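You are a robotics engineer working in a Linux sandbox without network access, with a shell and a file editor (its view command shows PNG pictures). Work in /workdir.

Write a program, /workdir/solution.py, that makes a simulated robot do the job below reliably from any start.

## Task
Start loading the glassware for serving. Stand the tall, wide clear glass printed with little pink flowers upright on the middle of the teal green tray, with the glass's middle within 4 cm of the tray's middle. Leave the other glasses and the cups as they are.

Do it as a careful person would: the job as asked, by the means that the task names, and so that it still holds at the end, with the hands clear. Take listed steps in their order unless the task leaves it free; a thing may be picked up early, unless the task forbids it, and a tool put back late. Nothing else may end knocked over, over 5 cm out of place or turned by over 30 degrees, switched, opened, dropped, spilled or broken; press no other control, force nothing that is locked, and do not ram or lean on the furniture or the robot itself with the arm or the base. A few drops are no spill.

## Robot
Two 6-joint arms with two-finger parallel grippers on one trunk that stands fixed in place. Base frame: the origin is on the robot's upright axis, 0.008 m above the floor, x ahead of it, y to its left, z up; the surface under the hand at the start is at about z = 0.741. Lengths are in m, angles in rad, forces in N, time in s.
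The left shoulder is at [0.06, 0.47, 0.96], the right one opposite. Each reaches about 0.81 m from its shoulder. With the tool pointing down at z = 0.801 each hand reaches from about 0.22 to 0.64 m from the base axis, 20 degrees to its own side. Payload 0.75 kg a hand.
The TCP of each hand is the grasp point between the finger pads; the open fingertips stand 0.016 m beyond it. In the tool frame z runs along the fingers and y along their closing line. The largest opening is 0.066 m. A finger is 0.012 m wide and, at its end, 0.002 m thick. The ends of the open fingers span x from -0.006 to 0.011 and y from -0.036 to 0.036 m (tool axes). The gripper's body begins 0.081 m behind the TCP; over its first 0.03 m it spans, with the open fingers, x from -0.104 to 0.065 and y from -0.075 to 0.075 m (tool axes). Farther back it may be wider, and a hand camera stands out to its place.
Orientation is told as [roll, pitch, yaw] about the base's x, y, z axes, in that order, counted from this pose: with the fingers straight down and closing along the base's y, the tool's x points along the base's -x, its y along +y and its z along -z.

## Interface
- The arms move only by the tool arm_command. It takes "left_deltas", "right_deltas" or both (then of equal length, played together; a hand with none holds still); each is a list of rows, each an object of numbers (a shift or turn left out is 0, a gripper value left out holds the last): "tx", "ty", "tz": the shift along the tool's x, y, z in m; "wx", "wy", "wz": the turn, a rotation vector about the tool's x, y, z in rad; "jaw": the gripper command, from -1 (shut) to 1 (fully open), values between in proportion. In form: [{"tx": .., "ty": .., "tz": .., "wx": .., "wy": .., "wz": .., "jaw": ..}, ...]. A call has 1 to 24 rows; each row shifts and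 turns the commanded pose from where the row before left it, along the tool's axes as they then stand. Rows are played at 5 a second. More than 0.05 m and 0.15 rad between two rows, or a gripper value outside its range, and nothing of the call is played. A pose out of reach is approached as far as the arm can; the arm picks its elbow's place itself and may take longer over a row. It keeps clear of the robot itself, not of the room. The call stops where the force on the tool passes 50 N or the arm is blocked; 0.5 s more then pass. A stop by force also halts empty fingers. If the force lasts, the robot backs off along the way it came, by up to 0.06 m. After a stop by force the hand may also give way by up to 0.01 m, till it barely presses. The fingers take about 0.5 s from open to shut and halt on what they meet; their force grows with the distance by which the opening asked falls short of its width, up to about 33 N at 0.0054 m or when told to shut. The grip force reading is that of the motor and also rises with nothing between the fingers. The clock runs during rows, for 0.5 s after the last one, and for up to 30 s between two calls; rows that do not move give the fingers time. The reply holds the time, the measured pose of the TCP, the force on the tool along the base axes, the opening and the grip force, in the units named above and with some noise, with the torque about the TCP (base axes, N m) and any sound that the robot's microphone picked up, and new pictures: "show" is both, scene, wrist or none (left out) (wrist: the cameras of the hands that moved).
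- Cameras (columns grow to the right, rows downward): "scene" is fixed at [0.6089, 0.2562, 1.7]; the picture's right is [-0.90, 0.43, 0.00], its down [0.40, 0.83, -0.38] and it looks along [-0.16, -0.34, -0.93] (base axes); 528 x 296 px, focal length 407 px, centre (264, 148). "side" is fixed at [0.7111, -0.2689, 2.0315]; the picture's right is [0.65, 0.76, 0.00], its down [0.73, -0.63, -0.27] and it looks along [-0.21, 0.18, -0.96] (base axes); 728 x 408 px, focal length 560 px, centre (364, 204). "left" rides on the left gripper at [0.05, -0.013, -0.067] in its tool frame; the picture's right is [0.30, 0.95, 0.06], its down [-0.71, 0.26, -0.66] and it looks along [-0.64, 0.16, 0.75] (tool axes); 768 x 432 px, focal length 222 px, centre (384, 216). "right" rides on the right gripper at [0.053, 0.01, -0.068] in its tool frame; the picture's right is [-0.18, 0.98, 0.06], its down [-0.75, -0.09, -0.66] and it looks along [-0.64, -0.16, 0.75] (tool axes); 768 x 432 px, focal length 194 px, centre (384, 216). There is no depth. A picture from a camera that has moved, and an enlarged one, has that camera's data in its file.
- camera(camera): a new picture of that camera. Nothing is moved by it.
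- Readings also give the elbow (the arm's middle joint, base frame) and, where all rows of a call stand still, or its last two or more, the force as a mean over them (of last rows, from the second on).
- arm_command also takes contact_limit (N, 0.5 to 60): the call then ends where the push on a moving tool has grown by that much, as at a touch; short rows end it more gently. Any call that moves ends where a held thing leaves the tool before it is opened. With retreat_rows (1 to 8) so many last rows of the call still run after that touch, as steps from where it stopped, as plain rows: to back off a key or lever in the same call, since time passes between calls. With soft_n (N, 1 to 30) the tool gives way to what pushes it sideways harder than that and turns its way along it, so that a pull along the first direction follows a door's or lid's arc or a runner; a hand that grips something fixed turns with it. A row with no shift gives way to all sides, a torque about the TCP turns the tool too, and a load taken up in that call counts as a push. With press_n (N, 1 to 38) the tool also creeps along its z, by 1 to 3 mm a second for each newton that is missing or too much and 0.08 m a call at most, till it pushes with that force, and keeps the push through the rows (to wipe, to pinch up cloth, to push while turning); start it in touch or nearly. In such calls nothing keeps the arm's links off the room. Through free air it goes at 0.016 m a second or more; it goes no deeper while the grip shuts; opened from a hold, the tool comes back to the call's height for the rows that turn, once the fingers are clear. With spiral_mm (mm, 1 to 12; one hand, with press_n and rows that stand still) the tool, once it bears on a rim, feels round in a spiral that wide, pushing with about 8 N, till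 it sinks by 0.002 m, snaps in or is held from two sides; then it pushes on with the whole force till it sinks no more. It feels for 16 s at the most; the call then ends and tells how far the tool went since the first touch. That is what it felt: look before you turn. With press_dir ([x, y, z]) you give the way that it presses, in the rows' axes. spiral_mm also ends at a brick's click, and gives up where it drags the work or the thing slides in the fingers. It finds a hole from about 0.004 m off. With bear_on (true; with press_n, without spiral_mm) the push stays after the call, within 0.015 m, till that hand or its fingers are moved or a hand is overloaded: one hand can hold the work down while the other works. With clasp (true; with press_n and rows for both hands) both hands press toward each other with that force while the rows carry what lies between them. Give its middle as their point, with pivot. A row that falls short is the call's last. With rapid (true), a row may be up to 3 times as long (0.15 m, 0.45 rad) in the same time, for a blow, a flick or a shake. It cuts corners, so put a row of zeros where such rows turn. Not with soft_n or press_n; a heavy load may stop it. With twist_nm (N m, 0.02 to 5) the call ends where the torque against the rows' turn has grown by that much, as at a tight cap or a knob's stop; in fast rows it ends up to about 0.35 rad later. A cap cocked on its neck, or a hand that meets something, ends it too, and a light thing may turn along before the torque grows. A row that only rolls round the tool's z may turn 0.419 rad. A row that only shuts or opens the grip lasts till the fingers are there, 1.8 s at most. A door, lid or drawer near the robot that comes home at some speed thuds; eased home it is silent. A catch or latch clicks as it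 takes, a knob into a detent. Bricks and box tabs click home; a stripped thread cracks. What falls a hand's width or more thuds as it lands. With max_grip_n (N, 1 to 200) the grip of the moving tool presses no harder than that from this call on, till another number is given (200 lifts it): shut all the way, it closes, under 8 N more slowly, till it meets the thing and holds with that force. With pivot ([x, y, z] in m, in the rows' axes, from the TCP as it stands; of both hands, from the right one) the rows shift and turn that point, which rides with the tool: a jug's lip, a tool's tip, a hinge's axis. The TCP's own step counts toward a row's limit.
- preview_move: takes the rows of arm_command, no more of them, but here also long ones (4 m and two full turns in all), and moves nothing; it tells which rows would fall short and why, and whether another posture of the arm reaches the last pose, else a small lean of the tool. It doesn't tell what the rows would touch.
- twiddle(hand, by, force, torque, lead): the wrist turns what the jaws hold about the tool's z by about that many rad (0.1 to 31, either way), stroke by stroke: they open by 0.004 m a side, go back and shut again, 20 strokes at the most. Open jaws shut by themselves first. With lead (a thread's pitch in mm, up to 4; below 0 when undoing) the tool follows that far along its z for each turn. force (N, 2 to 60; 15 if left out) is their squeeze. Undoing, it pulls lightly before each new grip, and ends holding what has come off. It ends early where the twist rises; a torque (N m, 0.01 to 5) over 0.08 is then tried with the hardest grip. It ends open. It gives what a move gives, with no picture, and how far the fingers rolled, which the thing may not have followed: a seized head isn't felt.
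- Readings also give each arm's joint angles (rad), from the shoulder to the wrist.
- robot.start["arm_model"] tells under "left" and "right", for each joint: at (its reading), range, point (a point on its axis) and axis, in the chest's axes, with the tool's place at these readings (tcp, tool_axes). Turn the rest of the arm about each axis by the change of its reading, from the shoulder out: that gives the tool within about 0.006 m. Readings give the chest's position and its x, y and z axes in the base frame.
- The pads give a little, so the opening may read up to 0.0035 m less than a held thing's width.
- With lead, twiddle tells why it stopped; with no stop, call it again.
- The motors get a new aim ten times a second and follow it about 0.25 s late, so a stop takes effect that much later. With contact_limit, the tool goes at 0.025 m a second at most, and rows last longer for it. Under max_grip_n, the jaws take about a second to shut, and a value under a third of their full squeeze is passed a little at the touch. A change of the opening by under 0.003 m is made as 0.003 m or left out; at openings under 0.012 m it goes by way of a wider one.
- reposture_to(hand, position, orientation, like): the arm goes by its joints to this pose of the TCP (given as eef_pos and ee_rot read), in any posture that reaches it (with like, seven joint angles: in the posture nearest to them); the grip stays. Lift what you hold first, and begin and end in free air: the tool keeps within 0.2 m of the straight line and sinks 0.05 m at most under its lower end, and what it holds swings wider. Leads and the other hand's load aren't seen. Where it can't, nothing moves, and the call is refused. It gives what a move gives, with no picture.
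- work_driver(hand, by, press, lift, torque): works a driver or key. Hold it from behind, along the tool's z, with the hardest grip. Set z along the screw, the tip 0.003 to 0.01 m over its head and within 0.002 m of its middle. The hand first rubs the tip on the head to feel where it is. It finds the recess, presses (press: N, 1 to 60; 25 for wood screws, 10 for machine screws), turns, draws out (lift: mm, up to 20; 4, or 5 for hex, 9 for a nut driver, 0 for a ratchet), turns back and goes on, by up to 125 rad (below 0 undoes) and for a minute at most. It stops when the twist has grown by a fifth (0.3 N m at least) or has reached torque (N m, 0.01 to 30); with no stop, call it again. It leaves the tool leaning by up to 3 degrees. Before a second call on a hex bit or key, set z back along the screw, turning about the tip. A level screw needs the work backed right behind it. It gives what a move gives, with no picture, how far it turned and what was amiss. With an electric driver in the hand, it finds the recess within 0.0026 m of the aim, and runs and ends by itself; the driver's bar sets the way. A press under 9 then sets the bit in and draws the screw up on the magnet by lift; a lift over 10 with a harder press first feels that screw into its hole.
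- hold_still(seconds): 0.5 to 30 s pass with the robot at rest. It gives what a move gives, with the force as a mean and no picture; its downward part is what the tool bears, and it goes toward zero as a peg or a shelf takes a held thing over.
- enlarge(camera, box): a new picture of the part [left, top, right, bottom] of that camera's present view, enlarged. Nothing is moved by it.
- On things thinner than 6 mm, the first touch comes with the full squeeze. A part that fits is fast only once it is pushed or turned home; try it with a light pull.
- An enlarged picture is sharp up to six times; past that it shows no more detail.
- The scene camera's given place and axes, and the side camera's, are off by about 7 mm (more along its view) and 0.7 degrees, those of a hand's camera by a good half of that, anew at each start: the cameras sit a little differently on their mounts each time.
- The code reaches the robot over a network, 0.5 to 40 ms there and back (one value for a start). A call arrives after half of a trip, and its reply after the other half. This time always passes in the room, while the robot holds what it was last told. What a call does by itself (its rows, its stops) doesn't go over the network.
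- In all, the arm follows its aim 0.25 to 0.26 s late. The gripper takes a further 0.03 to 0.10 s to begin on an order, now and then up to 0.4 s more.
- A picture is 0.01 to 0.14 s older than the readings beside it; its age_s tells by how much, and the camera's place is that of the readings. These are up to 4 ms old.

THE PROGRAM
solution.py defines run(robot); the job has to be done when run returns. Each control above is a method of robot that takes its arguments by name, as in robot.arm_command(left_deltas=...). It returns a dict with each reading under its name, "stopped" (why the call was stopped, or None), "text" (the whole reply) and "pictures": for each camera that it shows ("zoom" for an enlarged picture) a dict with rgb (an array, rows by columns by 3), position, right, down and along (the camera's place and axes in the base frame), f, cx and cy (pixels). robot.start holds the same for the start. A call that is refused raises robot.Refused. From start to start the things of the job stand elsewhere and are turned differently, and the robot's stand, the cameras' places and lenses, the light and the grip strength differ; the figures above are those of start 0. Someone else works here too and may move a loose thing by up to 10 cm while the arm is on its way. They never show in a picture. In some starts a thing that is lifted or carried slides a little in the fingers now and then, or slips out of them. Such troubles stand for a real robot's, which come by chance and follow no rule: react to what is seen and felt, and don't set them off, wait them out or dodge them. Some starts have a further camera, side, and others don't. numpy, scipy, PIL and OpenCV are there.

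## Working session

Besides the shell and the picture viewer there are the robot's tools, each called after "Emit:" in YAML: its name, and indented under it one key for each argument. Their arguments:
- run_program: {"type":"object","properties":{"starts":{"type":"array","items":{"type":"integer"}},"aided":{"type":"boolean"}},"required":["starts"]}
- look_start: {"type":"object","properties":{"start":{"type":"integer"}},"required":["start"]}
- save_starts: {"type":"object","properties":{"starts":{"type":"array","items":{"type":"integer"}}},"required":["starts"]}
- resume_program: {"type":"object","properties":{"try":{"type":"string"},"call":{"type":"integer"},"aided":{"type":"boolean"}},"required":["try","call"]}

Start 0 reads:
time: 0.0
left_eef_pos: [0.3357, 0.1126, 1.0238]
left_ee_rot: [0.012, 0.007, 0.0]
left_ft_force: [0.2, 0.3, -0.3]
left_ft_torque: [-0.03, 0.01, -0.02]
left_opening: 0.0659
left_gripper_force: 0.0
left_joint angles: [0.915, 0.333, 0.0, 1.239, 0.0, 1.583, 0.913]
left_elbow: [0.154, 0.348, 1.2238]
right_eef_pos: [0.3185, -0.1557, 1.0661]
right_ee_rot: [-0.01, 0.009, 0.0]
right_ft_force: [-0.7, 0.8, -0.2]
right_ft_torque: [0.02, 0.01, 0.03]
right_opening: 0.0659
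right_gripper_force: 0.0
right_joint angles: [0.883, 0.173, 0.0, 1.33, 0.0, 1.653, 0.881]
right_elbow: [0.13, -0.3852, 1.245]
chest position: [-0.0, -0.0, 0.9599]
chest axes: [[1.0, 0.0, 0.0], [0.0, 1.0, 0.0], [0.0, 0.0, 1.0]]
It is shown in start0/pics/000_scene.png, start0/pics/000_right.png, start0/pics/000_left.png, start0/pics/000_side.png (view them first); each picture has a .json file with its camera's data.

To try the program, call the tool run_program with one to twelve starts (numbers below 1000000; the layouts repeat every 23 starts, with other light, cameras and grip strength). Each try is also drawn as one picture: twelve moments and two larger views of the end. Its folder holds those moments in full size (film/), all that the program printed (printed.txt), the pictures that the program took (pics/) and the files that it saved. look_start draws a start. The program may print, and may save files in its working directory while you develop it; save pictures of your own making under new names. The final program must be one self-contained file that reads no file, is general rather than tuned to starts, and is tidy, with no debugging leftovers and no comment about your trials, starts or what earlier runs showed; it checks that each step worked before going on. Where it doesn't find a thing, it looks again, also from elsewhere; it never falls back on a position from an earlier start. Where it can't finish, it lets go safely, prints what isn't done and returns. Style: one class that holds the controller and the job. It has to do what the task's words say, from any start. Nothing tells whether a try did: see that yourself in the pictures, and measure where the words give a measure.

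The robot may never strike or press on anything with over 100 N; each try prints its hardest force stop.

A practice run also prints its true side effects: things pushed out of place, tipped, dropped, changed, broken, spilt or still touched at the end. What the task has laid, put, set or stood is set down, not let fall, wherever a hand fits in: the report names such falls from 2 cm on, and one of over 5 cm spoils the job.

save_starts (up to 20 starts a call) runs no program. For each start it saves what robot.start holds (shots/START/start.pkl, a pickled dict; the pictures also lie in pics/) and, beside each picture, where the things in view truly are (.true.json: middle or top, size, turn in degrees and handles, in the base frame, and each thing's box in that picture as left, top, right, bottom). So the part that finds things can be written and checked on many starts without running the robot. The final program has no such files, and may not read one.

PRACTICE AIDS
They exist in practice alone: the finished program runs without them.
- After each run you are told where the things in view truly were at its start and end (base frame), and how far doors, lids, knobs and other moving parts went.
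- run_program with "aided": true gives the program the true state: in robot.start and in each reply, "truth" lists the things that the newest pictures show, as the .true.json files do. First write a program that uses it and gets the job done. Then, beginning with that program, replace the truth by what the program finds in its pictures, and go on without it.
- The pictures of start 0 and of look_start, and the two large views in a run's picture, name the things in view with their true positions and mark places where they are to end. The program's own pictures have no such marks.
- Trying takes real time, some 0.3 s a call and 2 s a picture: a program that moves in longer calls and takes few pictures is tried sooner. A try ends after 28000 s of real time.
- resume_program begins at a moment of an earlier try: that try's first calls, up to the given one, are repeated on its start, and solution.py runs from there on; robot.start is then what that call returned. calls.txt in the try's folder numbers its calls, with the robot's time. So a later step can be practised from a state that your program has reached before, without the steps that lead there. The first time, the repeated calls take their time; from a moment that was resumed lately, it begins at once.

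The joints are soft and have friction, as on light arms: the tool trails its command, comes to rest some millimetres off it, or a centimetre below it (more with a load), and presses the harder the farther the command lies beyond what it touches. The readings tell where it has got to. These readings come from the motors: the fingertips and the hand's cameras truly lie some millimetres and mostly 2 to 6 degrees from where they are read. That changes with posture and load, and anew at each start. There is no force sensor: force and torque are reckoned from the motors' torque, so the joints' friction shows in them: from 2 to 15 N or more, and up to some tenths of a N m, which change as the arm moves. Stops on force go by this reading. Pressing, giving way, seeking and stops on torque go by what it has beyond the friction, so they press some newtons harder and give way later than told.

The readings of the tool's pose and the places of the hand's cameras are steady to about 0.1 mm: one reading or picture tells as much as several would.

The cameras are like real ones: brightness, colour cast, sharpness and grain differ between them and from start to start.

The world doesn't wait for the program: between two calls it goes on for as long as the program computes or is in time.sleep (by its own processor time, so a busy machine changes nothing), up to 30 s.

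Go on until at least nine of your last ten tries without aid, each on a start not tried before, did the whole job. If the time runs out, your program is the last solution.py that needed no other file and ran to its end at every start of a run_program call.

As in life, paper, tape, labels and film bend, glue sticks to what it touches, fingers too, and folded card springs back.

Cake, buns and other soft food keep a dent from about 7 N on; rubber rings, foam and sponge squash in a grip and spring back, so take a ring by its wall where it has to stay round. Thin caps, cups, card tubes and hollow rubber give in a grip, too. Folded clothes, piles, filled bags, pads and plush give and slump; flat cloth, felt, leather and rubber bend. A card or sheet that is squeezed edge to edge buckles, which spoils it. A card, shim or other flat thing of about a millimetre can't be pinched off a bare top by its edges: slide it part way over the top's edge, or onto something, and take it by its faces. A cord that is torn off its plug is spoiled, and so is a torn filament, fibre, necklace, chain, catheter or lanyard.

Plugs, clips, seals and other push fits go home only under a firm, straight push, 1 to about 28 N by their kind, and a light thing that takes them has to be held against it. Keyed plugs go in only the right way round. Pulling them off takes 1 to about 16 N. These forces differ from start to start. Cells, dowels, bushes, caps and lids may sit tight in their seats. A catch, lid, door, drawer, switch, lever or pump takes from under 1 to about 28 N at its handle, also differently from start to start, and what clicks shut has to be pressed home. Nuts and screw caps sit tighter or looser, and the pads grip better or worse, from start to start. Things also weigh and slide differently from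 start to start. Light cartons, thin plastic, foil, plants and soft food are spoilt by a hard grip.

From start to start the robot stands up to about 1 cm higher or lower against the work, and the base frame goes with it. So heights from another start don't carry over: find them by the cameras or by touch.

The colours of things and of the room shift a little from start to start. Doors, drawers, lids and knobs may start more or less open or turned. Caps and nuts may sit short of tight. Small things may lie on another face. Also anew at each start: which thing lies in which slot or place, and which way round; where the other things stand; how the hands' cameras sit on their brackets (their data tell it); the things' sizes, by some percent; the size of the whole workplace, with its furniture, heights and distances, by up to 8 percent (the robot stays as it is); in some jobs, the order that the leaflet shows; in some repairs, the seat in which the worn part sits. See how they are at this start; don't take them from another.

```bash
cd /workdir; ls -laR . | head -50; for f in start0/pics/*.json; do echo $f; cat $f; echo; done; nproc; free -g; python3 -V; pip list 2>/dev/null
```

```text
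.:
total 16
drwxr-xr-x  4 agent agent 4096 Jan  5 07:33 .
drwxr-xr-x 22 root  root  4096 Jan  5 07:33 ..
drwxr-xr-x  2 agent agent 4096 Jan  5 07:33 pics
drwxr-xr-x  3 agent agent 4096 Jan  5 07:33 start0

./pics:
total 8
drwxr-xr-x 2 agent agent 4096 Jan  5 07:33 .
drwxr-xr-x 4 agent agent 4096 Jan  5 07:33 ..

./start0:
total 12
drwxr-xr-x 3 agent agent 4096 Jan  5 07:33 .
drwxr-xr-x 4 agent agent 4096 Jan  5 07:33 ..
drwxr-xr-x 2 agent agent 4096 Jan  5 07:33 pics

./start0/pics:
total 1556
drwxr-xr-x 2 agent agent   4096 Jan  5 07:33 .
drwxr-xr-x 3 agent agent   4096 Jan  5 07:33 ..
-rw-r--r-- 1 agent agent    198 Jan  1  1970 000_left.json
-rw-r--r-- 1 agent agent 426960 Jan  1  1970 000_left.png
-rw-r--r-- 1 agent agent    198 Jan  1  1970 000_right.json
-rw-r--r-- 1 agent agent 402836 Jan  1  1970 000_right.png
-rw-r--r-- 1 agent agent    192 Jan  1  1970 000_scene.json
-rw-r--r-- 1 agent agent 245460 Jan  1  1970 000_scene.png
-rw-r--r-- 1 agent agent    194 Jan  1  1970 000_side.json
-rw-r--r-- 1 agent agent 484554 Jan  1  1970 000_side.png
start0/pics/000_left.json
{"position": [0.2858, 0.0984, 1.0918], "right": [-0.3023, 0.9523, -0.0416], "down": [0.713, 0.2549, 0.6532], "along": [0.6326, 0.1678, -0.7561], "f": 222.1, "cx": 384.0, "cy": 216.0, "age_s": 0.026}
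start0/pics/000_right.json
{"position": [0.2657, -0.144, 1.1349], "right": [0.1741, 0.9819, -0.0753], "down": [0.7562, -0.0843, 0.649], "along": [0.6308, -0.1699, -0.7571], "f": 193.8, "cx": 384.0, "cy": 216.0, "age_s": 0.02}
start0/pics/000_scene.json
{"position": [0.6089, 0.2562, 1.7], "right": [-0.9014, 0.4329, 0.0], "down": [0.401, 0.8349, -0.377], "along": [-0.1632, -0.3399, -0.9262], "f": 406.6, "cx": 264.0, "cy": 148.0, "age_s": 0.03}
start0/pics/000_side.json
{"position": [0.7111, -0.2689, 2.0315], "right": [0.65, 0.7599, 0.0], "down": [0.7311, -0.6253, -0.273], "along": [-0.2075, 0.1774, -0.962], "f": 560.5, "cx": 364.0, "cy": 204.0, "age_s": 0.038}
2
               total        used        free      shared  buff/cache   available
Mem:               3           0           3           0           0           3
Swap:              0           0           0
Python 3.13.15
```

View /workdir/start0/pics/000_scene.png

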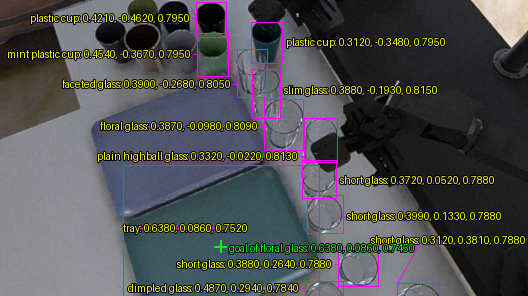

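View /workdir/start0/pics/000_side.png

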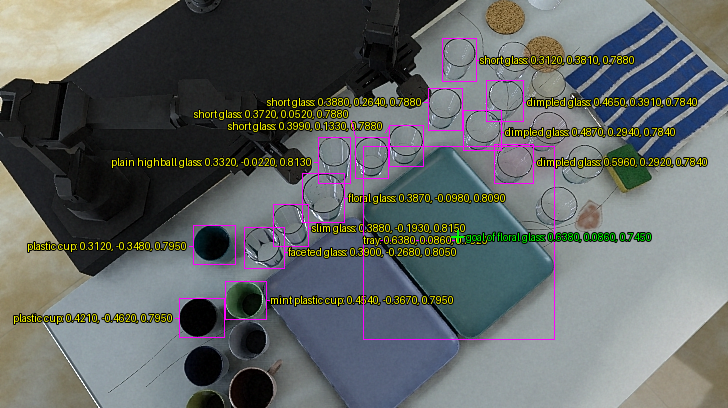

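View /workdir/start0/pics/000_left.png

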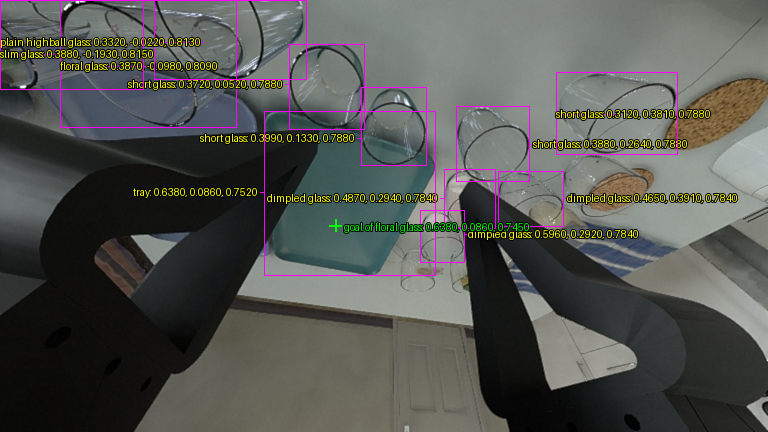

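View /workdir/start0/pics/000_right.png

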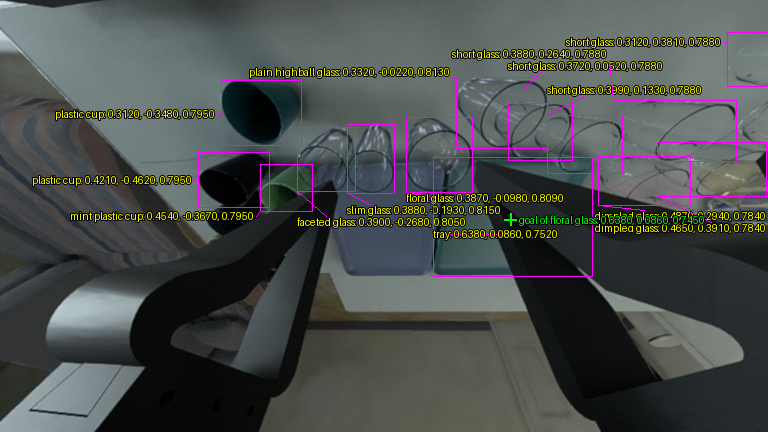

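Emit:
save_starts:
  starts: [0,1,2,3,4,5,6,7,8,9,10,11,12,13,14,15,16,17,18,19]

```text
shots/0: start.pkl, pics/000_scene.true.json, pics/000_right.true.json, pics/000_left.true.json, pics/000_side.true.json
shots/1: start.pkl, pics/000_scene.true.json, pics/000_right.true.json, pics/000_left.true.json, pics/000_side.true.json
shots/2: start.pkl, pics/000_scene.true.json, pics/000_right.true.json, pics/000_left.true.json, pics/000_side.true.json
shots/3: start.pkl, pics/000_scene.true.json, pics/000_right.true.json, pics/000_left.true.json, pics/000_side.true.json
shots/4: start.pkl, pics/000_scene.true.json, pics/000_right.true.json, pics/000_left.true.json, pics/000_side.true.json
shots/5: start.pkl, pics/000_scene.true.json, pics/000_right.true.json, pics/000_left.true.json, pics/000_side.true.json
shots/6: start.pkl, pics/000_scene.true.json, pics/000_right.true.json, pics/000_left.true.json, pics/000_side.true.json
shots/7: start.pkl, pics/000_scene.true.json, pics/000_right.true.json, pics/000_left.true.json, pics/000_side.true.json
shots/8: start.pkl, pics/000_scene.true.json, pics/000_right.true.json, pics/000_left.true.json, pics/000_side.true.json
shots/9: start.pkl, pics/000_scene.true.json, pics/000_right.true.json, pics/000_left.true.json, pics/000_side.true.json
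shots/10: start.pkl, pics/000_scene.true.json, pics/000_right.true.json, pics/000_left.true.json, pics/000_side.true.json
shots/11: start.pkl, pics/000_scene.true.json, pics/000_right.true.json, pics/000_left.true.json, pics/000_side.true.json
shots/12: start.pkl, pics/000_scene.true.json, pics/000_right.true.json, pics/000_left.true.json, pics/000_side.true.json
shots/13: start.pkl, pics/000_scene.true.json, pics/000_right.true.json, pics/000_left.true.json, pics/000_side.true.json
shots/14: start.pkl, pics/000_scene.true.json, pics/000_right.true.json, pics/000_left.true.json, pics/000_side.true.json
shots/15: start.pkl, pics/000_scene.true.json, pics/000_right.true.json, pics/000_left.true.json, pics/000_side.true.json
shots/16: start.pkl, pics/000_scene.true.json, pics/000_right.true.json, pics/000_left.true.json, pics/000_side.true.json
shots/17: start.pkl, pics/000_scene.true.json, pics/000_right.true.json, pics/000_left.true.json, pics/000_side.true.json
shots/18: start.pkl, pics/000_scene.true.json, pics/000_right.true.json, pics/000_left.true.json, pics/000_side.true.json
shots/19: start.pkl, pics/000_scene.true.json, pics/000_right.true.json, pics/000_left.true.json, pics/000_side.true.json
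```

```bash
cd /workdir; ls -R shots | head -40; ls pics | head; cat shots/0/pics/*scene*.true.json
```

```text
shots:
0
1
10
11
12
13
14
15
16
17
18
19
2
3
4
5
6
7
8
9

shots/0:
pics
start.pkl

shots/0/pics:
000_left.json
000_left.png
000_left.true.json
000_right.json
000_right.png
000_right.true.json
000_scene.json
000_scene.png
000_scene.true.json
000_side.json
000_side.png
000_side.true.json

{"time_s": 0.0, "things": [{"name": "floral glass", "centre": [0.387, -0.098, 0.809], "size": [0.09, 0.087, 0.136], "yaw": 28.0, "tilt": 0, "foot_top_z": [0.741, 0.877], "box": [264, 99, 303, 150]}, {"name": "tray green", "top": [0.638, 0.086, 0.745], "size": [0.243, 0.361], "yaw": 88.0}, {"name": "short glass", "centre": [0.399, 0.133, 0.788], "size": [0.077, 0.075, 0.094], "yaw": 95.0, "tilt": 0, "foot_top_z": [0.741, 0.835], "box": [307, 195, 343, 233]}, {"name": "short glass", "centre": [0.372, 0.052, 0.788], "size": [0.077, 0.075, 0.094], "yaw": 104.0, "tilt": 0, "foot_top_z": [0.741, 0.835], "box": [302, 160, 336, 198]}, {"name": "plain highball glass", "centre": [0.332, -0.022, 0.813], "size": [0.069, 0.068, 0.145], "yaw": -21.0, "tilt": 0, "foot_top_z": [0.741, 0.886], "box": [304, 118, 337, 162]}, {"name": "slim glass", "centre": [0.388, -0.193, 0.815], "size": [0.065, 0.064, 0.148], "yaw": -21.0, "tilt": 0, "foot_top_z": [0.741, 0.889], "box": [252, 69, 280, 118]}, {"name": "short glass", "centre": [0.388, 0.264, 0.788], "size": [0.077, 0.075, 0.094], "yaw": 74.0, "tilt": 0, "foot_top_z": [0.741, 0.835], "box": [338, 247, 378, 286]}, {"name": "faceted glass", "centre": [0.39, -0.268, 0.805], "size": [0.075, 0.073, 0.127], "yaw": 54.0, "tilt": 0, "foot_top_z": [0.741, 0.868], "box": [237, 49, 267, 97]}, {"name": "plastic cup", "centre": [0.312, -0.348, 0.795], "size":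 [0.079, 0.077, 0.108], "yaw": -130.0, "tilt": 0, "foot_top_z": [0.741, 0.848], "box": [251, 22, 282, 63]}, {"name": "dimpled glass", "centre": [0.487, 0.294, 0.784], "size": [0.081, 0.079, 0.087], "yaw": 104.0, "tilt": 0, "foot_top_z": [0.741, 0.828], "box": [305, 281, 343, 296]}, {"name": "short glass", "centre": [0.312, 0.381, 0.788], "size": [0.077, 0.075, 0.094], "yaw": 104.0, "tilt": 0, "foot_top_z": [0.741, 0.835], "box": [397, 283, 439, 296]}, {"name": "mint plastic cup", "centre": [0.454, -0.367, 0.795], "size": [0.079, 0.077, 0.108], "yaw": -111.0, "tilt": 0, "foot_top_z": [0.741, 0.848], "box": [197, 33, 228, 76]}, {"name": "dimpled glass", "centre": [0.465, 0.391, 0.784], "size": [0.081, 0.079, 0.087], "yaw": 104.0, "tilt": 0, "foot_top_z": [0.741, 0.828]}, {"name": "dimpled glass", "centre": [0.596, 0.292, 0.784], "size": [0.081, 0.079, 0.087], "yaw": 23.0, "tilt": 0, "foot_top_z": [0.741, 0.828]}, {"name": "tray", "centre": [0.638, 0.086, 0.752], "size": [0.278, 0.395, 0.022], "yaw": 88.0, "tilt": 0, "foot_top_z": [0.741, 0.763], "box": [123, 165, 319, 296]}, {"name": "plastic cup", "centre": [0.421, -0.462, 0.795], "size": [0.079, 0.077, 0.108], "yaw": -71.0, "tilt": 0, "foot_top_z": [0.741, 0.848], "box": [196, 2, 226, 37]}]}
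```

Emit:
save_starts:
  starts: [20,21,22,23,24,25,26,27,28,29,30,31,32,33,34,35,36,37,38,39]

```text
shots/20: start.pkl, pics/000_scene.true.json, pics/000_right.true.json, pics/000_left.true.json, pics/000_side.true.json
shots/21: start.pkl, pics/000_scene.true.json, pics/000_right.true.json, pics/000_left.true.json, pics/000_side.true.json
shots/22: start.pkl, pics/000_scene.true.json, pics/000_right.true.json, pics/000_left.true.json, pics/000_side.true.json
shots/23: start.pkl, pics/000_scene.true.json, pics/000_right.true.json, pics/000_left.true.json, pics/000_side.true.json
shots/24: start.pkl, pics/000_scene.true.json, pics/000_right.true.json, pics/000_left.true.json, pics/000_side.true.json
shots/25: start.pkl, pics/000_scene.true.json, pics/000_right.true.json, pics/000_left.true.json, pics/000_side.true.json
shots/26: start.pkl, pics/000_scene.true.json, pics/000_right.true.json, pics/000_left.true.json, pics/000_side.true.json
shots/27: start.pkl, pics/000_scene.true.json, pics/000_right.true.json, pics/000_left.true.json, pics/000_side.true.json
shots/28: start.pkl, pics/000_scene.true.json, pics/000_right.true.json, pics/000_left.true.json, pics/000_side.true.json
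shots/29: start.pkl, pics/000_scene.true.json, pics/000_right.true.json, pics/000_left.true.json, pics/000_side.true.json
shots/30: start.pkl, pics/000_scene.true.json, pics/000_right.true.json, pics/000_left.true.json, pics/000_side.true.json
shots/31: start.pkl, pics/000_scene.true.json, pics/000_right.true.json, pics/000_left.true.json, pics/000_side.true.json
shots/32: start.pkl, pics/000_scene.true.json, pics/000_right.true.json, pics/000_left.true.json, pics/000_side.true.json
shots/33: start.pkl, pics/000_scene.true.json, pics/000_right.true.json, pics/000_left.true.json, pics/000_side.true.json
shots/34: start.pkl, pics/000_scene.true.json, pics/000_right.true.json, pics/000_left.true.json, pics/000_side.true.json
shots/35: start.pkl, pics/000_scene.true.json, pics/000_right.true.json, pics/000_left.true.json, pics/000_side.true.json
shots/36: start.pkl, pics/000_scene.true.json, pics/000_right.true.json, pics/000_left.true.json, pics/000_side.true.json
shots/37: start.pkl, pics/000_scene.true.json, pics/000_right.true.json, pics/000_left.true.json, pics/000_side.true.json
shots/38: start.pkl, pics/000_scene.true.json, pics/000_right.true.json, pics/000_left.true.json, pics/000_side.true.json
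shots/39: start.pkl, pics/000_scene.true.json, pics/000_right.true.json, pics/000_left.true.json, pics/000_side.true.json
```

```bash
cd /workdir; cat > dump.py <<'E'
import pickle,json,glob,sys
import numpy as np
for s in range(40):
    d=pickle.load(open(f'shots/{s}/start.pkl','rb'))
    T={}
    for f in glob.glob(f'shots/{s}/pics/*.true.json'):
        for t in json.load(open(f))['things']:
            T[(t['name'],tuple(t.get('centre',t.get('top'))))]=t
    fl=[t for t in T.values() if t['name']=='floral glass'][0]
    tr=[t for t in T.values() if t['name']=='tray green'][0]
    c=np.array(fl['centre'])
    near=sorted([(round(float(np.linalg.norm(np.array(t['centre'][:2])-c[:2])),3),t['name']) for t in T.values() if 'centre' in t and t is not fl])[:3]
    print(s,fl['centre'],fl['size'],fl['foot_top_z'],tr['top'],tr['size'],tr['yaw'],list(d['pictures']),near)
d=pickle.load(open(f'shots/0/start.pkl','rb'))
for k,v in d.items():
    if k!='pictures': print(k,':',v)
for k,v in d['pictures'].items(): print(k,{a:(b if a!='rgb' else (b.shape,b.dtype)) for a,b in v.items()})
E
python3 dump.py; python3 -c "
import cv2,scipy,numpy,PIL;print(cv2.__version__,scipy.__version__,numpy.__version__)
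import importlib
for m in ['torch','sklearn','matplotlib','numba','jax','skimage','mujoco']:
    try: importlib.import_module(m);print(m,'yes')
    except Exception as e: print(m,'no')
"; which gcc g++ cc clang
```

```text
0 [0.387, -0.098, 0.809] [0.09, 0.087, 0.136] [0.741, 0.877] [0.638, 0.086, 0.745] [0.243, 0.361] 88.0 ['scene', 'right', 'left', 'side'] [(0.094, 'plain highball glass'), (0.095, 'slim glass'), (0.151, 'short glass')]
1 [0.393, -0.061, 0.727] [0.079, 0.077, 0.12] [0.667, 0.787] [0.618, 0.107, 0.67] [0.219, 0.324] 89.0 ['scene', 'right', 'left', 'side'] [(0.082, 'slim glass'), (0.085, 'plain highball glass'), (0.149, 'faceted glass')]
2 [0.421, -0.048, 0.779] [0.088, 0.085, 0.133] [0.712, 0.845] [0.648, 0.128, 0.716] [0.234, 0.347] 89.0 ['scene', 'right', 'left', 'side'] [(0.089, 'slim glass'), (0.098, 'plain highball glass'), (0.162, 'faceted glass')]
3 [0.378, 0.175, 0.704] [0.076, 0.074, 0.114] [0.646, 0.761] [0.43, 0.449, 0.65] [0.211, 0.313] 131.0 ['scene', 'right', 'left', 'side'] [(0.08, 'slim glass'), (0.081, 'plain highball glass'), (0.134, 'short glass')]
4 [0.402, -0.059, 0.708] [0.079, 0.077, 0.119] [0.649, 0.768] [0.587, 0.127, 0.652] [0.21, 0.311] 95.0 ['scene', 'right', 'left', 'side'] [(0.076, 'slim glass'), (0.091, 'plain highball glass'), (0.155, 'faceted glass')]
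5 [0.436, -0.028, 0.819] [0.094, 0.091, 0.142] [0.748, 0.89] [0.69, 0.14, 0.753] [0.244, 0.362] 85.0 ['scene', 'right', 'left', 'side'] [(0.093, 'slim glass'), (0.103, 'plain highball glass'), (0.156, 'short glass')]
6 [0.446, -0.028, 0.822] [0.092, 0.09, 0.14] [0.752, 0.892] [0.659, 0.181, 0.757] [0.245, 0.363] 96.0 ['scene', 'right', 'left', 'side'] [(0.097, 'plain highball glass'), (0.103, 'slim glass'), (0.149, 'short glass')]
7 [0.37, -0.054, 0.807] [0.089, 0.087, 0.136] [0.74, 0.875] [0.612, 0.151, 0.744] [0.242, 0.359] 92.0 ['scene', 'right', 'left', 'side'] [(0.095, 'plain highball glass'), (0.097, 'slim glass'), (0.157, 'short glass')]
8 [0.382, -0.093, 0.791] [0.086, 0.084, 0.131] [0.725, 0.856] [0.608, 0.106, 0.729] [0.238, 0.352] 93.0 ['scene', 'right', 'left', 'side'] [(0.091, 'slim glass'), (0.094, 'plain highball glass'), (0.148, 'short glass')]
9 [0.372, -0.035, 0.815] [0.087, 0.085, 0.132] [0.749, 0.881] [0.626, 0.145, 0.754] [0.243, 0.361] 88.0 ['scene', 'right', 'left', 'side'] [(0.093, 'plain highball glass'), (0.096, 'slim glass'), (0.15, 'short glass')]
10 [0.387, 0.183, 0.715] [0.081, 0.079, 0.122] [0.654, 0.776] [0.427, 0.454, 0.658] [0.215, 0.319] 132.0 ['scene', 'right', 'left', 'side'] [(0.08, 'slim glass'), (0.089, 'plain highball glass'), (0.14, 'short glass')]
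11 [0.392, -0.052, 0.813] [0.088, 0.086, 0.133] [0.746, 0.879] [0.648, 0.124, 0.75] [0.24, 0.355] 87.0 ['scene', 'right', 'left', 'side'] [(0.086, 'slim glass'), (0.099, 'plain highball glass'), (0.156, 'short glass')]
12 [0.359, -0.129, 0.794] [0.09, 0.088, 0.137] [0.726, 0.863] [0.606, 0.026, 0.73] [0.238, 0.353] 83.0 ['scene', 'right', 'left', 'side'] [(0.094, 'slim glass'), (0.098, 'plain highball glass'), (0.148, 'short glass')]
13 [0.366, 0.203, 0.743] [0.079, 0.077, 0.119] [0.683, 0.802] [0.398, 0.48, 0.687] [0.219, 0.324] 134.0 ['scene', 'right', 'left', 'side'] [(0.078, 'slim glass'), (0.091, 'plain highball glass'), (0.142, 'short glass')]
14 [0.402, -0.029, 0.794] [0.089, 0.087, 0.135] [0.727, 0.861] [0.655, 0.16, 0.731] [0.238, 0.353] 90.0 ['scene', 'right', 'left', 'side'] [(0.088, 'slim glass'), (0.094, 'plain highball glass'), (0.151, 'short glass')]
15 [0.367, 0.226, 0.721] [0.082, 0.08, 0.124] [0.659, 0.783] [0.39, 0.498, 0.663] [0.216, 0.32] 136.0 ['scene', 'right', 'left', 'side'] [(0.08, 'slim glass'), (0.094, 'plain highball glass'), (0.141, 'short glass')]
16 [0.379, -0.042, 0.814] [0.091, 0.089, 0.138] [0.745, 0.882] [0.618, 0.136, 0.749] [0.24, 0.356] 86.0 ['scene', 'right', 'left', 'side'] [(0.087, 'slim glass'), (0.106, 'plain highball glass'), (0.157, 'short glass')]
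17 [0.336, 0.858, 0.827] [0.088, 0.085, 0.133] [0.761, 0.894] [0.13, 1.093, 0.765] [0.245, 0.363] -180.0 ['scene', 'right', 'left', 'side'] [(0.097, 'plain highball glass')]
18 [0.492, -0.035, 0.824] [0.091, 0.088, 0.137] [0.756, 0.893] [0.708, 0.176, 0.76] [0.243, 0.36] 96.0 ['scene', 'right', 'left', 'side'] [(0.095, 'plain highball glass'), (0.096, 'slim glass'), (0.15, 'short glass')]
19 [0.383, -0.096, 0.809] [0.09, 0.088, 0.137] [0.741, 0.877] [0.613, 0.095, 0.745] [0.241, 0.358] 92.0 ['scene', 'right', 'left', 'side'] [(0.095, 'plain highball glass'), (0.096, 'slim glass'), (0.148, 'short glass')]
20 [0.385, -0.071, 0.797] [0.086, 0.084, 0.13] [0.732, 0.862] [0.625, 0.127, 0.736] [0.239, 0.354] 92.0 ['scene', 'right', 'left', 'side'] [(0.09, 'slim glass'), (0.093, 'plain highball glass'), (0.161, 'short glass')]
21 [0.409, -0.093, 0.714] [0.081, 0.079, 0.123] [0.653, 0.776] [0.609, 0.084, 0.656] [0.212, 0.314] 92.0 ['scene', 'right', 'left', 'side'] [(0.079, 'slim glass'), (0.136, 'short glass'), (0.144, 'faceted glass')]
22 [0.406, -0.069, 0.716] [0.079, 0.077, 0.119] [0.656, 0.775] [0.61, 0.12, 0.66] [0.214, 0.317] 92.0 ['scene', 'right', 'left', 'side'] [(0.078, 'slim glass'), (0.086, 'plain highball glass'), (0.138, 'short glass')]
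23 [0.387, -0.098, 0.809] [0.09, 0.087, 0.136] [0.741, 0.877] [0.638, 0.086, 0.745] [0.243, 0.361] 88.0 ['scene', 'right', 'left', 'side'] [(0.094, 'plain highball glass'), (0.095, 'slim glass'), (0.151, 'short glass')]
24 [0.393, -0.061, 0.727] [0.079, 0.077, 0.12] [0.667, 0.787] [0.618, 0.107, 0.67] [0.219, 0.324] 89.0 ['scene', 'right', 'left', 'side'] [(0.082, 'slim glass'), (0.085, 'plain highball glass'), (0.149, 'faceted glass')]
25 [0.421, -0.048, 0.779] [0.088, 0.085, 0.133] [0.712, 0.845] [0.648, 0.128, 0.716] [0.234, 0.347] 89.0 ['scene', 'right', 'left', 'side'] [(0.089, 'slim glass'), (0.098, 'plain highball glass'), (0.162, 'faceted glass')]
26 [0.378, 0.175, 0.704] [0.076, 0.074, 0.114] [0.646, 0.761] [0.43, 0.449, 0.65] [0.211, 0.313] 131.0 ['scene', 'right', 'left', 'side'] [(0.08, 'slim glass'), (0.081, 'plain highball glass'), (0.134, 'short glass')]
27 [0.402, -0.059, 0.708] [0.079, 0.077, 0.119] [0.649, 0.768] [0.587, 0.127, 0.652] [0.21, 0.311] 95.0 ['scene', 'right', 'left', 'side'] [(0.076, 'slim glass'), (0.155, 'faceted glass'), (0.23, 'short glass')]
28 [0.436, -0.028, 0.819] [0.094, 0.091, 0.142] [0.748, 0.89] [0.69, 0.14, 0.753] [0.244, 0.362] 85.0 ['scene', 'right', 'left', 'side'] [(0.093, 'slim glass'), (0.103, 'plain highball glass'), (0.156, 'short glass')]
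29 [0.446, -0.028, 0.822] [0.092, 0.09, 0.14] [0.752, 0.892] [0.659, 0.181, 0.757] [0.245, 0.363] 96.0 ['scene', 'right', 'left', 'side'] [(0.097, 'plain highball glass'), (0.103, 'slim glass'), (0.149, 'short glass')]
30 [0.37, -0.054, 0.807] [0.089, 0.087, 0.136] [0.74, 0.875] [0.612, 0.151, 0.744] [0.242, 0.359] 92.0 ['scene', 'right', 'left', 'side'] [(0.095, 'plain highball glass'), (0.096, 'slim glass'), (0.157, 'short glass')]
31 [0.382, -0.093, 0.791] [0.086, 0.084, 0.131] [0.725, 0.856] [0.608, 0.106, 0.729] [0.238, 0.352] 93.0 ['scene', 'right', 'left', 'side'] [(0.091, 'slim glass'), (0.094, 'plain highball glass'), (0.148, 'short glass')]
32 [0.372, -0.035, 0.815] [0.087, 0.085, 0.132] [0.749, 0.881] [0.626, 0.145, 0.754] [0.243, 0.361] 88.0 ['scene', 'right', 'left', 'side'] [(0.093, 'plain highball glass'), (0.096, 'slim glass'), (0.15, 'short glass')]
33 [0.387, 0.183, 0.715] [0.081, 0.079, 0.122] [0.654, 0.776] [0.427, 0.454, 0.658] [0.215, 0.319] 132.0 ['scene', 'right', 'left', 'side'] [(0.08, 'slim glass'), (0.09, 'plain highball glass'), (0.14, 'short glass')]
34 [0.392, -0.052, 0.813] [0.088, 0.086, 0.133] [0.746, 0.879] [0.648, 0.124, 0.75] [0.24, 0.355] 87.0 ['scene', 'right', 'left', 'side'] [(0.086, 'slim glass'), (0.099, 'plain highball glass'), (0.156, 'short glass')]
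35 [0.359, -0.129, 0.794] [0.09, 0.088, 0.137] [0.726, 0.863] [0.606, 0.026, 0.73] [0.238, 0.353] 83.0 ['scene', 'right', 'left', 'side'] [(0.094, 'slim glass'), (0.098, 'plain highball glass'), (0.148, 'short glass')]
36 [0.366, 0.203, 0.743] [0.079, 0.077, 0.119] [0.683, 0.802] [0.398, 0.48, 0.687] [0.219, 0.324] 134.0 ['scene', 'right', 'left', 'side'] [(0.078, 'slim glass'), (0.091, 'plain highball glass'), (0.142, 'short glass')]
37 [0.402, -0.029, 0.794] [0.089, 0.087, 0.135] [0.727, 0.861] [0.655, 0.16, 0.731] [0.238, 0.353] 90.0 ['scene', 'right', 'left', 'side'] [(0.088, 'slim glass'), (0.094, 'plain highball glass'), (0.151, 'short glass')]
38 [0.367, 0.226, 0.721] [0.082, 0.08, 0.124] [0.659, 0.783] [0.39, 0.498, 0.663] [0.216, 0.32] 136.0 ['scene', 'right', 'left', 'side'] [(0.08, 'slim glass'), (0.094, 'plain highball glass'), (0.141, 'short glass')]
39 [0.379, -0.042, 0.814] [0.091, 0.089, 0.138] [0.745, 0.882] [0.618, 0.136, 0.749] [0.24, 0.356] 86.0 ['scene', 'right', 'left', 'side'] [(0.087, 'slim glass'), (0.106, 'plain highball glass'), (0.157, 'short glass')]
stopped : None
text : time: 0.0
left_eef_pos: [0.3357, 0.1126, 1.0238]
left_ee_rot: [0.012, 0.007, 0.0]
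left_ft_force: [0.2, 0.3, -0.3]
left_ft_torque: [-0.03, 0.01, -0.02]
left_opening: 0.0659
left_gripper_force: 0.0
left_joint angles: [0.915, 0.333, 0.0, 1.239, 0.0, 1.583, 0.913]
left_elbow: [0.154, 0.348, 1.2238]
right_eef_pos: [0.3185, -0.1557, 1.0661]
right_ee_rot: [-0.01, 0.009, 0.0]
right_ft_force: [-0.7, 0.8, -0.2]
right_ft_torque: [0.02, 0.01, 0.03]
right_opening: 0.0659
right_gripper_force: 0.0
right_joint angles: [0.883, 0.173, 0.0, 1.33, 0.0, 1.653, 0.881]
right_elbow: [0.13, -0.3852, 1.245]
chest position: [-0.0, -0.0, 0.9599]
chest axes: [[1.0, 0.0, 0.0], [0.0, 1.0, 0.0], [0.0, 0.0, 1.0]]
time : 0.0
left_eef_pos : [0.3357, 0.1126, 1.0238]
left_ee_rot : [0.012, 0.007, 0.0]
left_ft_force : [0.2, 0.3, -0.3]
left_ft_torque : [-0.03, 0.01, -0.02]
left_opening : 0.0659
left_gripper_force : 0.0
left_joint angles : [0.915, 0.333, 0.0, 1.239, 0.0, 1.583, 0.913]
left_elbow : [0.154, 0.348, 1.2238]
right_eef_pos : [0.3185, -0.1557, 1.0661]
right_ee_rot : [-0.01, 0.009, 0.0]
right_ft_force : [-0.7, 0.8, -0.2]
right_ft_torque : [0.02, 0.01, 0.03]
right_opening : 0.0659
right_gripper_force : 0.0
right_joint angles : [0.883, 0.173, 0.0, 1.33, 0.0, 1.653, 0.881]
right_elbow : [0.13, -0.3852, 1.245]
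chest position : [-0.0, -0.0, 0.9599]
chest axes : [[1.0, 0.0, 0.0], [0.0, 1.0, 0.0], [0.0, 0.0, 1.0]]
arm_model : {'left': {'at': [0.91385, 0.33249, 0.00017, 1.23988, -0.00052, 1.58354, 0.91333], 'range': [[-3.05433, 3.05433], [-1.81514, 1.22173], [0.0, 0.0], [0.03491, 3.10669], [-3.05433, 3.05433], [-1.8326, 2.19911], [-3.05433, 3.05433]], 'point': [[0.06, 0.47, -0.048], [0.06, 0.47, 0.0], [0.06, 0.47, 0.0], [0.1542, 0.3479, 0.2641], [0.2763, 0.1895, 0.2638], [0.3374, 0.1103, 0.2636], [0.3365, 0.1115, 0.1589]], 'axis': [[0.0, 0.0, -1.0], [0.7919, 0.6107, 0.0], [0.0, 0.0, 0.0], [0.7919, 0.6107, 0.0], [-0.6107, 0.7919, 0.0016], [0.7919, 0.6107, 0.0006], [0.0083, -0.0117, 0.9999]], 'slides': [False, False, False, False, False, False, False], 'tcp': [0.3358, 0.1127, 0.0639], 'tool_axes': [[-1.0, -0.0002, 0.0075], [-0.0001, 0.9999, 0.0118], [-0.0075, 0.0117, -0.9999]]}, 'right': {'at': [0.88226, 0.17296, 0.0, 1.32942, 0.00087, 1.65248, 0.88087], 'range': [[-3.05433, 3.05433], [-1.81514, 1.22173], [0.0, 0.0], [0.03491, 3.10669], [-3.05433, 3.05433], [-1.8326, 2.19911], [-3.05433, 3.05433]], 'point': [[0.06, -0.47, -0.0481], [0.06, -0.47, 0.0], [0.06, -0.47, 0.0], [0.1301, -0.3848, 0.2853], [0.2569, -0.2308, 0.2989], [0.3203, -0.1537, 0.3058], [0.3193, -0.1547, 0.201]], 'axis': [[0.0, 0.0, 1.0], [-0.7722, 0.6354, 0.0], [0.0, 0.0, 0.0], [-0.7722, 0.6354, 0.0], [0.6339, 0.7704, 0.0683], [-0.7722, 0.6354, 0.0009], [-0.0091, -0.0098, -0.9999]], 'slides': [False, False, False, False, False, False, False], 'tcp': [0.3185, -0.1557, 0.106], 'tool_axes': [[-1.0, -0.0007, 0.0084], [-0.0008, 1.0, -0.0098], [-0.0084, -0.0098, -0.9999]]}}
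scene {'position': array([0.6089, 0.2562, 1.7   ]), 'right': array([-0.9014,  0.4329,  0.    ]), 'down': array([ 0.401 ,  0.8349, -0.377 ]), 'along': array([-0.1632, -0.3399, -0.9262]), 'f': 406.6, 'cx': 264.0, 'cy': 148.0, 'age_s': 0.03, 'rgb': ((296, 528, 3), dtype('uint8'))}
right {'position': array([ 0.2657, -0.144 ,  1.1349]), 'right': array([ 0.1741,  0.9819, -0.0753]), 'down': array([ 0.7562, -0.0843,  0.649 ]), 'along': array([ 0.6308, -0.1699, -0.7571]), 'f': 193.8, 'cx': 384.0, 'cy': 216.0, 'age_s': 0.02, 'rgb': ((432, 768, 3), dtype('uint8'))}
left {'position': array([0.2858, 0.0984, 1.0918]), 'right': array([-0.3023,  0.9523, -0.0416]), 'down': array([0.713 , 0.2549, 0.6532]), 'along': array([ 0.6326,  0.1678, -0.7561]), 'f': 222.1, 'cx': 384.0, 'cy': 216.0, 'age_s': 0.026, 'rgb': ((432, 768, 3), dtype('uint8'))}
side {'position': array([ 0.7111, -0.2689,  2.0315]), 'right': array([0.65  , 0.7599, 0.    ]), 'down': array([ 0.7311, -0.6253, -0.273 ]), 'along': array([-0.2075,  0.1774, -0.962 ]), 'f': 560.5, 'cx': 364.0, 'cy': 204.0, 'age_s': 0.038, 'rgb': ((408, 728, 3), dtype('uint8'))}
4.12.0 1.16.1 2.3.5
torch no
sklearn no
matplotlib no
numba no
jax no
skimage no
mujoco yeswhich: no gcc in (/usr/local/sbin:/usr/local/bin:/usr/sbin:/usr/bin:/sbin:/bin)
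which: no g++ in (/usr/local/sbin:/usr/local/bin:/usr/sbin:/usr/bin:/sbin:/bin)
which: no cc in (/usr/local/sbin:/usr/local/bin:/usr/sbin:/usr/bin:/sbin:/bin)
which: no clang in (/usr/local/sbin:/usr/local/bin:/usr/sbin:/usr/bin:/sbin:/bin)
```

```bash
cd /workdir; mkdir -p v; cat > mont.py <<'E'
import pickle,sys,cv2,numpy as np
def mont(ims,cols,size):
    ims=[cv2.resize(i,size,interpolation=cv2.INTER_AREA if i.shape[1]>size[0] else cv2.INTER_CUBIC) for i in ims]
    while len(ims)%cols: ims.append(np.zeros_like(ims[0]))
    return np.vstack([np.hstack(ims[i:i+cols]) for i in range(0,len(ims),cols)])
if __name__=='__main__':
    cam=sys.argv[1]; ss=eval(sys.argv[2]); ims=[]
    for s in ss:
        d=pickle.load(open(f'shots/{s}/start.pkl','rb'))
        if cam not in d['pictures']: continue
        im=d['pictures'][cam]['rgb'][:,:,::-1].copy()
        cv2.putText(im,str(s),(5,25),0,0.9,(0,255,255),2); ims.append(im)
    cv2.imwrite(sys.argv[3],mont(ims,4,(500,280)))
E
python3 mont.py scene "range(0,24)" v/m_scene.png;  python3 mont.py side "range(0,24)" v/m_side.png
python3 - <<'E'
import pickle,numpy as np
for s in range(40):
    d=pickle.load(open(f'/workdir/shots/{s}/start.pkl','rb'))
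    P=d['pictures']
    print(s,d['left_eef_pos'],d['right_eef_pos'],d['chest position'][2],[ (k,P[k]['position'].round(2).tolist(),P[k]['f'],P[k]['rgb'].shape[1]) for k in ('scene','side')],P['left']['f'],P['right']['f'],P['left']['rgb'].shape)
E
```

```text
0 [0.3357, 0.1126, 1.0238] [0.3185, -0.1557, 1.0661] 0.9599 [('scene', [0.61, 0.26, 1.7], 406.6, 528), ('side', [0.71, -0.27, 2.03], 560.5, 728)] 222.1 193.8 (432, 768, 3)
1 [0.4271, 0.2554, 0.9855] [0.4239, -0.154, 0.8943] 0.96 [('scene', [0.44, -0.69, 1.15], 406.6, 528), ('side', [0.08, 0.12, 1.93], 560.5, 728)] 237.3 237.7 (432, 768, 3)
2 [0.3715, 0.1918, 0.9449] [0.3999, -0.1204, 0.9446] 0.96 [('scene', [0.73, -0.0, 1.66], 288.8, 528), ('side', [0.24, 0.13, 2.02], 560.5, 728)] 213.1 237.9 (432, 768, 3)
3 [0.3808, 0.418, 0.9567] [0.4984, -0.4712, 0.875] 0.9601 [('scene', [0.19, -0.01, 1.77], 406.6, 528), ('side', [0.91, 0.03, 2.1], 560.5, 728)] 208.3 206.5 (432, 768, 3)
4 [0.4342, 0.2152, 0.9573] [0.3904, -0.1458, 0.9108] 0.9601 [('scene', [0.66, 0.16, 1.58], 308.8, 528), ('side', [0.21, 0.01, 1.94], 560.5, 728)] 202.3 233.2 (432, 768, 3)
5 [0.3801, 0.1724, 0.9825] [0.3269, -0.1354, 0.9864] 0.96 [('scene', [0.66, -0.1, 1.72], 329.0, 528), ('side', [0.42, 0.46, 2.02], 560.5, 728)] 195.8 199.5 (432, 768, 3)
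6 [0.3086, 0.1745, 1.0763] [0.3408, -0.0945, 1.0017] 0.96 [('scene', [0.66, 0.02, 1.73], 300.5, 528), ('side', [0.16, -0.17, 2.01], 560.5, 728)] 214.9 223.2 (432, 768, 3)
7 [0.356, 0.2199, 1.0542] [0.3318, -0.1228, 0.9811] 0.96 [('scene', [0.58, 0.15, 1.73], 355.9, 528), ('side', [1.11, 0.49, 1.8], 560.5, 728)] 222.4 214.7 (432, 768, 3)
8 [0.329, 0.1319, 1.0118] [0.3752, -0.186, 1.0138] 0.96 [('scene', [0.74, 0.1, 1.66], 282.7, 528), ('side', [0.06, -0.1, 1.99], 560.5, 728)] 212.7 224.4 (432, 768, 3)
9 [0.3628, 0.2081, 0.9976] [0.3392, -0.1002, 0.9736] 0.96 [('scene', [0.63, 0.36, 1.69], 401.5, 528), ('side', [0.84, -0.13, 2.02], 560.5, 728)] 215.5 218.0 (432, 768, 3)
10 [0.3546, 0.3801, 0.8786] [0.2888, 0.0112, 0.9235] 0.9599 [('scene', [0.37, 0.44, 1.62], 406.2, 528), ('side', [1.03, 0.4, 1.25], 503.3, 728)] 215.4 211.6 (432, 768, 3)
11 [0.3867, 0.1592, 0.9654] [0.328, -0.1342, 1.0108] 0.9598 [('scene', [0.69, 0.04, 1.72], 280.8, 528), ('side', [1.27, 0.23, 1.79], 560.5, 728)] 194.6 234.0 (432, 768, 3)
12 [0.3465, 0.073, 1.0109] [0.3803, -0.1737, 0.9841] 0.9601 [('scene', [0.67, 0.06, 2.04], 406.6, 528), ('side', [0.93, -0.2, 1.53], 400.1, 728)] 227.5 196.9 (432, 768, 3)
13 [0.3419, 0.4898, 0.925] [0.4983, -0.4693, 0.92] 0.9599 [('scene', [0.66, 0.2, 1.85], 406.6, 528), ('side', [0.18, 0.07, 2.19], 560.5, 728)] 194.7 195.3 (432, 768, 3)
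14 [0.4374, 0.2919, 0.9815] [0.3318, -0.1232, 1.0227] 0.96 [('scene', [0.64, -0.1, 1.7], 342.8, 528), ('side', [0.14, -0.03, 2.02], 560.5, 728)] 206.7 199.7 (432, 768, 3)
15 [0.3157, 0.3782, 0.9141] [0.2848, 0.0458, 0.8765] 0.9599 [('scene', [0.61, 0.24, 1.58], 406.6, 528), ('side', [0.32, 0.91, 2.27], 560.5, 728)] 208.0 192.6 (432, 768, 3)
16 [0.347, 0.2343, 1.0681] [0.3337, -0.1196, 1.0441] 0.9601 [('scene', [0.7, 0.38, 2.03], 406.6, 528), ('side', [0.6, -0.16, 1.7], 466.8, 728)] 226.8 208.7 (432, 768, 3)
17 [0.304, 0.4655, 1.0373] [0.2873, 0.0332, 0.9777] 0.9599 [('scene', [0.11, 0.54, 2.02], 406.6, 528), ('side', [1.05, 0.95, 1.57], 528.1, 728)] 223.0 242.7 (432, 768, 3)
18 [0.3747, 0.1855, 1.0113] [0.2749, -0.093, 1.0637] 0.9599 [('scene', [0.63, 0.34, 1.71], 400.5, 528), ('side', [0.91, -0.18, 2.02], 560.5, 728)] 232.7 228.0 (432, 768, 3)
19 [0.3168, 0.1595, 1.0617] [0.3145, -0.1641, 1.036] 0.9601 [('scene', [0.68, 0.27, 1.67], 376.4, 528), ('side', [0.13, 0.01, 1.67], 463.3, 728)] 219.4 198.3 (432, 768, 3)
20 [0.3245, 0.1423, 1.0379] [0.3264, -0.1358, 1.0112] 0.9599 [('scene', [0.69, 0.05, 1.7], 277.4, 528), ('side', [0.15, 0.07, 2.04], 560.5, 728)] 236.3 226.1 (432, 768, 3)
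21 [0.4759, 0.2175, 0.8716] [0.3641, -0.2045, 0.9527] 0.9599 [('scene', [0.49, -0.2, 1.59], 406.6, 528), ('side', [0.85, -0.1, 2.32], 560.5, 728)] 212.1 226.6 (432, 768, 3)
22 [0.3735, 0.1874, 0.9314] [0.3845, -0.1616, 0.9289] 0.96 [('scene', [0.77, 0.03, 1.57], 285.4, 528), ('side', [0.18, -0.09, 1.57], 435.7, 728)] 224.6 228.1 (432, 768, 3)
23 [0.2727, 0.0991, 1.0577] [0.3237, -0.1436, 1.0204] 0.96 [('scene', [0.72, 0.25, 1.68], 364.4, 528), ('side', [0.74, -0.25, 2.03], 560.5, 728)] 217.9 211.5 (432, 768, 3)
24 [0.3884, 0.152, 0.9256] [0.4365, -0.2026, 0.8963] 0.96 [('scene', [0.56, -0.19, 1.6], 406.6, 528), ('side', [0.15, 0.11, 1.95], 560.5, 728)] 235.6 223.7 (432, 768, 3)
25 [0.3656, 0.203, 0.9495] [0.2821, -0.0674, 1.0267] 0.96 [('scene', [0.55, 0.11, 1.7], 400.0, 528), ('side', [0.82, -0.59, 1.79], 560.5, 728)] 218.3 243.3 (432, 768, 3)
26 [0.3179, 0.4603, 0.8993] [0.4983, -0.4711, 0.8749] 0.9601 [('scene', [-0.06, 0.85, 1.14], 406.6, 528), ('side', [0.09, 0.08, 1.74], 551.8, 728)] 207.2 214.3 (432, 768, 3)
27 [0.4581, 0.2599, 0.8987] [0.3801, -0.1724, 0.9554] 0.96 [('scene', [0.88, -0.55, 1.12], 406.6, 528), ('side', [0.64, 0.15, 1.58], 430.9, 728)] 220.2 214.9 (432, 768, 3)
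28 [0.3467, 0.2335, 1.0636] [0.2684, -0.1095, 1.0658] 0.96 [('scene', [0.6, 0.26, 1.73], 382.5, 528), ('side', [0.78, -0.38, 1.57], 469.6, 728)] 226.7 196.9 (432, 768, 3)
29 [0.459, 0.3347, 1.0125] [0.3375, -0.1067, 1.0293] 0.9601 [('scene', [0.82, 0.19, 1.69], 278.6, 528), ('side', [0.2, 0.07, 1.69], 436.5, 728)] 232.1 210.1 (432, 768, 3)
30 [0.3602, 0.2132, 1.04] [0.338, -0.1045, 1.0106] 0.96 [('scene', [0.58, 0.34, 1.69], 406.6, 528), ('side', [0.04, 0.1, 2.02], 560.5, 728)] 224.4 241.4 (432, 768, 3)
31 [0.3705, 0.194, 1.0108] [0.3796, -0.1754, 0.9643] 0.96 [('scene', [0.53, 0.02, 1.71], 293.4, 528), ('side', [0.71, -0.59, 1.37], 560.5, 728)] 240.6 195.3 (432, 768, 3)
32 [0.3568, 0.2192, 1.0725] [0.281, -0.0723, 1.049] 0.9599 [('scene', [0.68, 0.35, 1.69], 397.4, 528), ('side', [0.7, -0.33, 2.01], 560.5, 728)] 197.0 224.5 (432, 768, 3)
33 [0.3771, 0.4381, 0.9752] [0.2853, 0.041, 0.8845] 0.96 [('scene', [0.37, -0.42, 1.15], 406.6, 528), ('side', [0.24, 0.11, 1.59], 484.3, 728)] 206.9 217.4 (432, 768, 3)
34 [0.3703, 0.1946, 1.0223] [0.34, -0.0987, 1.0001] 0.9602 [('scene', [0.68, 0.02, 1.73], 282.8, 528), ('side', [1.48, 0.72, 1.97], 560.5, 728)] 212.6 204.0 (432, 768, 3)
35 [0.3918, 0.1464, 0.9622] [0.3476, -0.2336, 1.0357] 0.9598 [('scene', [0.57, -0.26, 1.67], 375.1, 528), ('side', [0.67, 0.25, 2.0], 560.5, 728)] 230.3 209.9 (432, 768, 3)
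36 [0.2937, 0.3491, 0.9072] [0.4978, -0.4694, 0.9085] 0.9599 [('scene', [0.48, 1.04, 1.24], 380.9, 528), ('side', [0.81, 0.13, 1.81], 560.5, 728)] 233.9 201.2 (432, 768, 3)
37 [0.4042, 0.2185, 0.9887] [0.3406, -0.0961, 0.9835] 0.96 [('scene', [0.68, 0.29, 1.69], 385.9, 528), ('side', [0.12, 0.08, 2.02], 560.5, 728)] 228.1 238.8 (432, 768, 3)
38 [0.3061, 0.3861, 0.8893] [0.2876, 0.0288, 0.9022] 0.9602 [('scene', [0.49, 0.18, 1.6], 406.6, 528), ('side', [0.12, 0.56, 1.94], 560.5, 728)] 222.6 240.6 (432, 768, 3)
39 [0.3612, 0.2112, 1.0323] [0.3435, -0.0841, 0.9861] 0.96 [('scene', [0.77, 0.37, 2.02], 406.6, 528), ('side', [0.67, -0.13, 1.69], 459.9, 728)] 226.2 213.6 (432, 768, 3)
```

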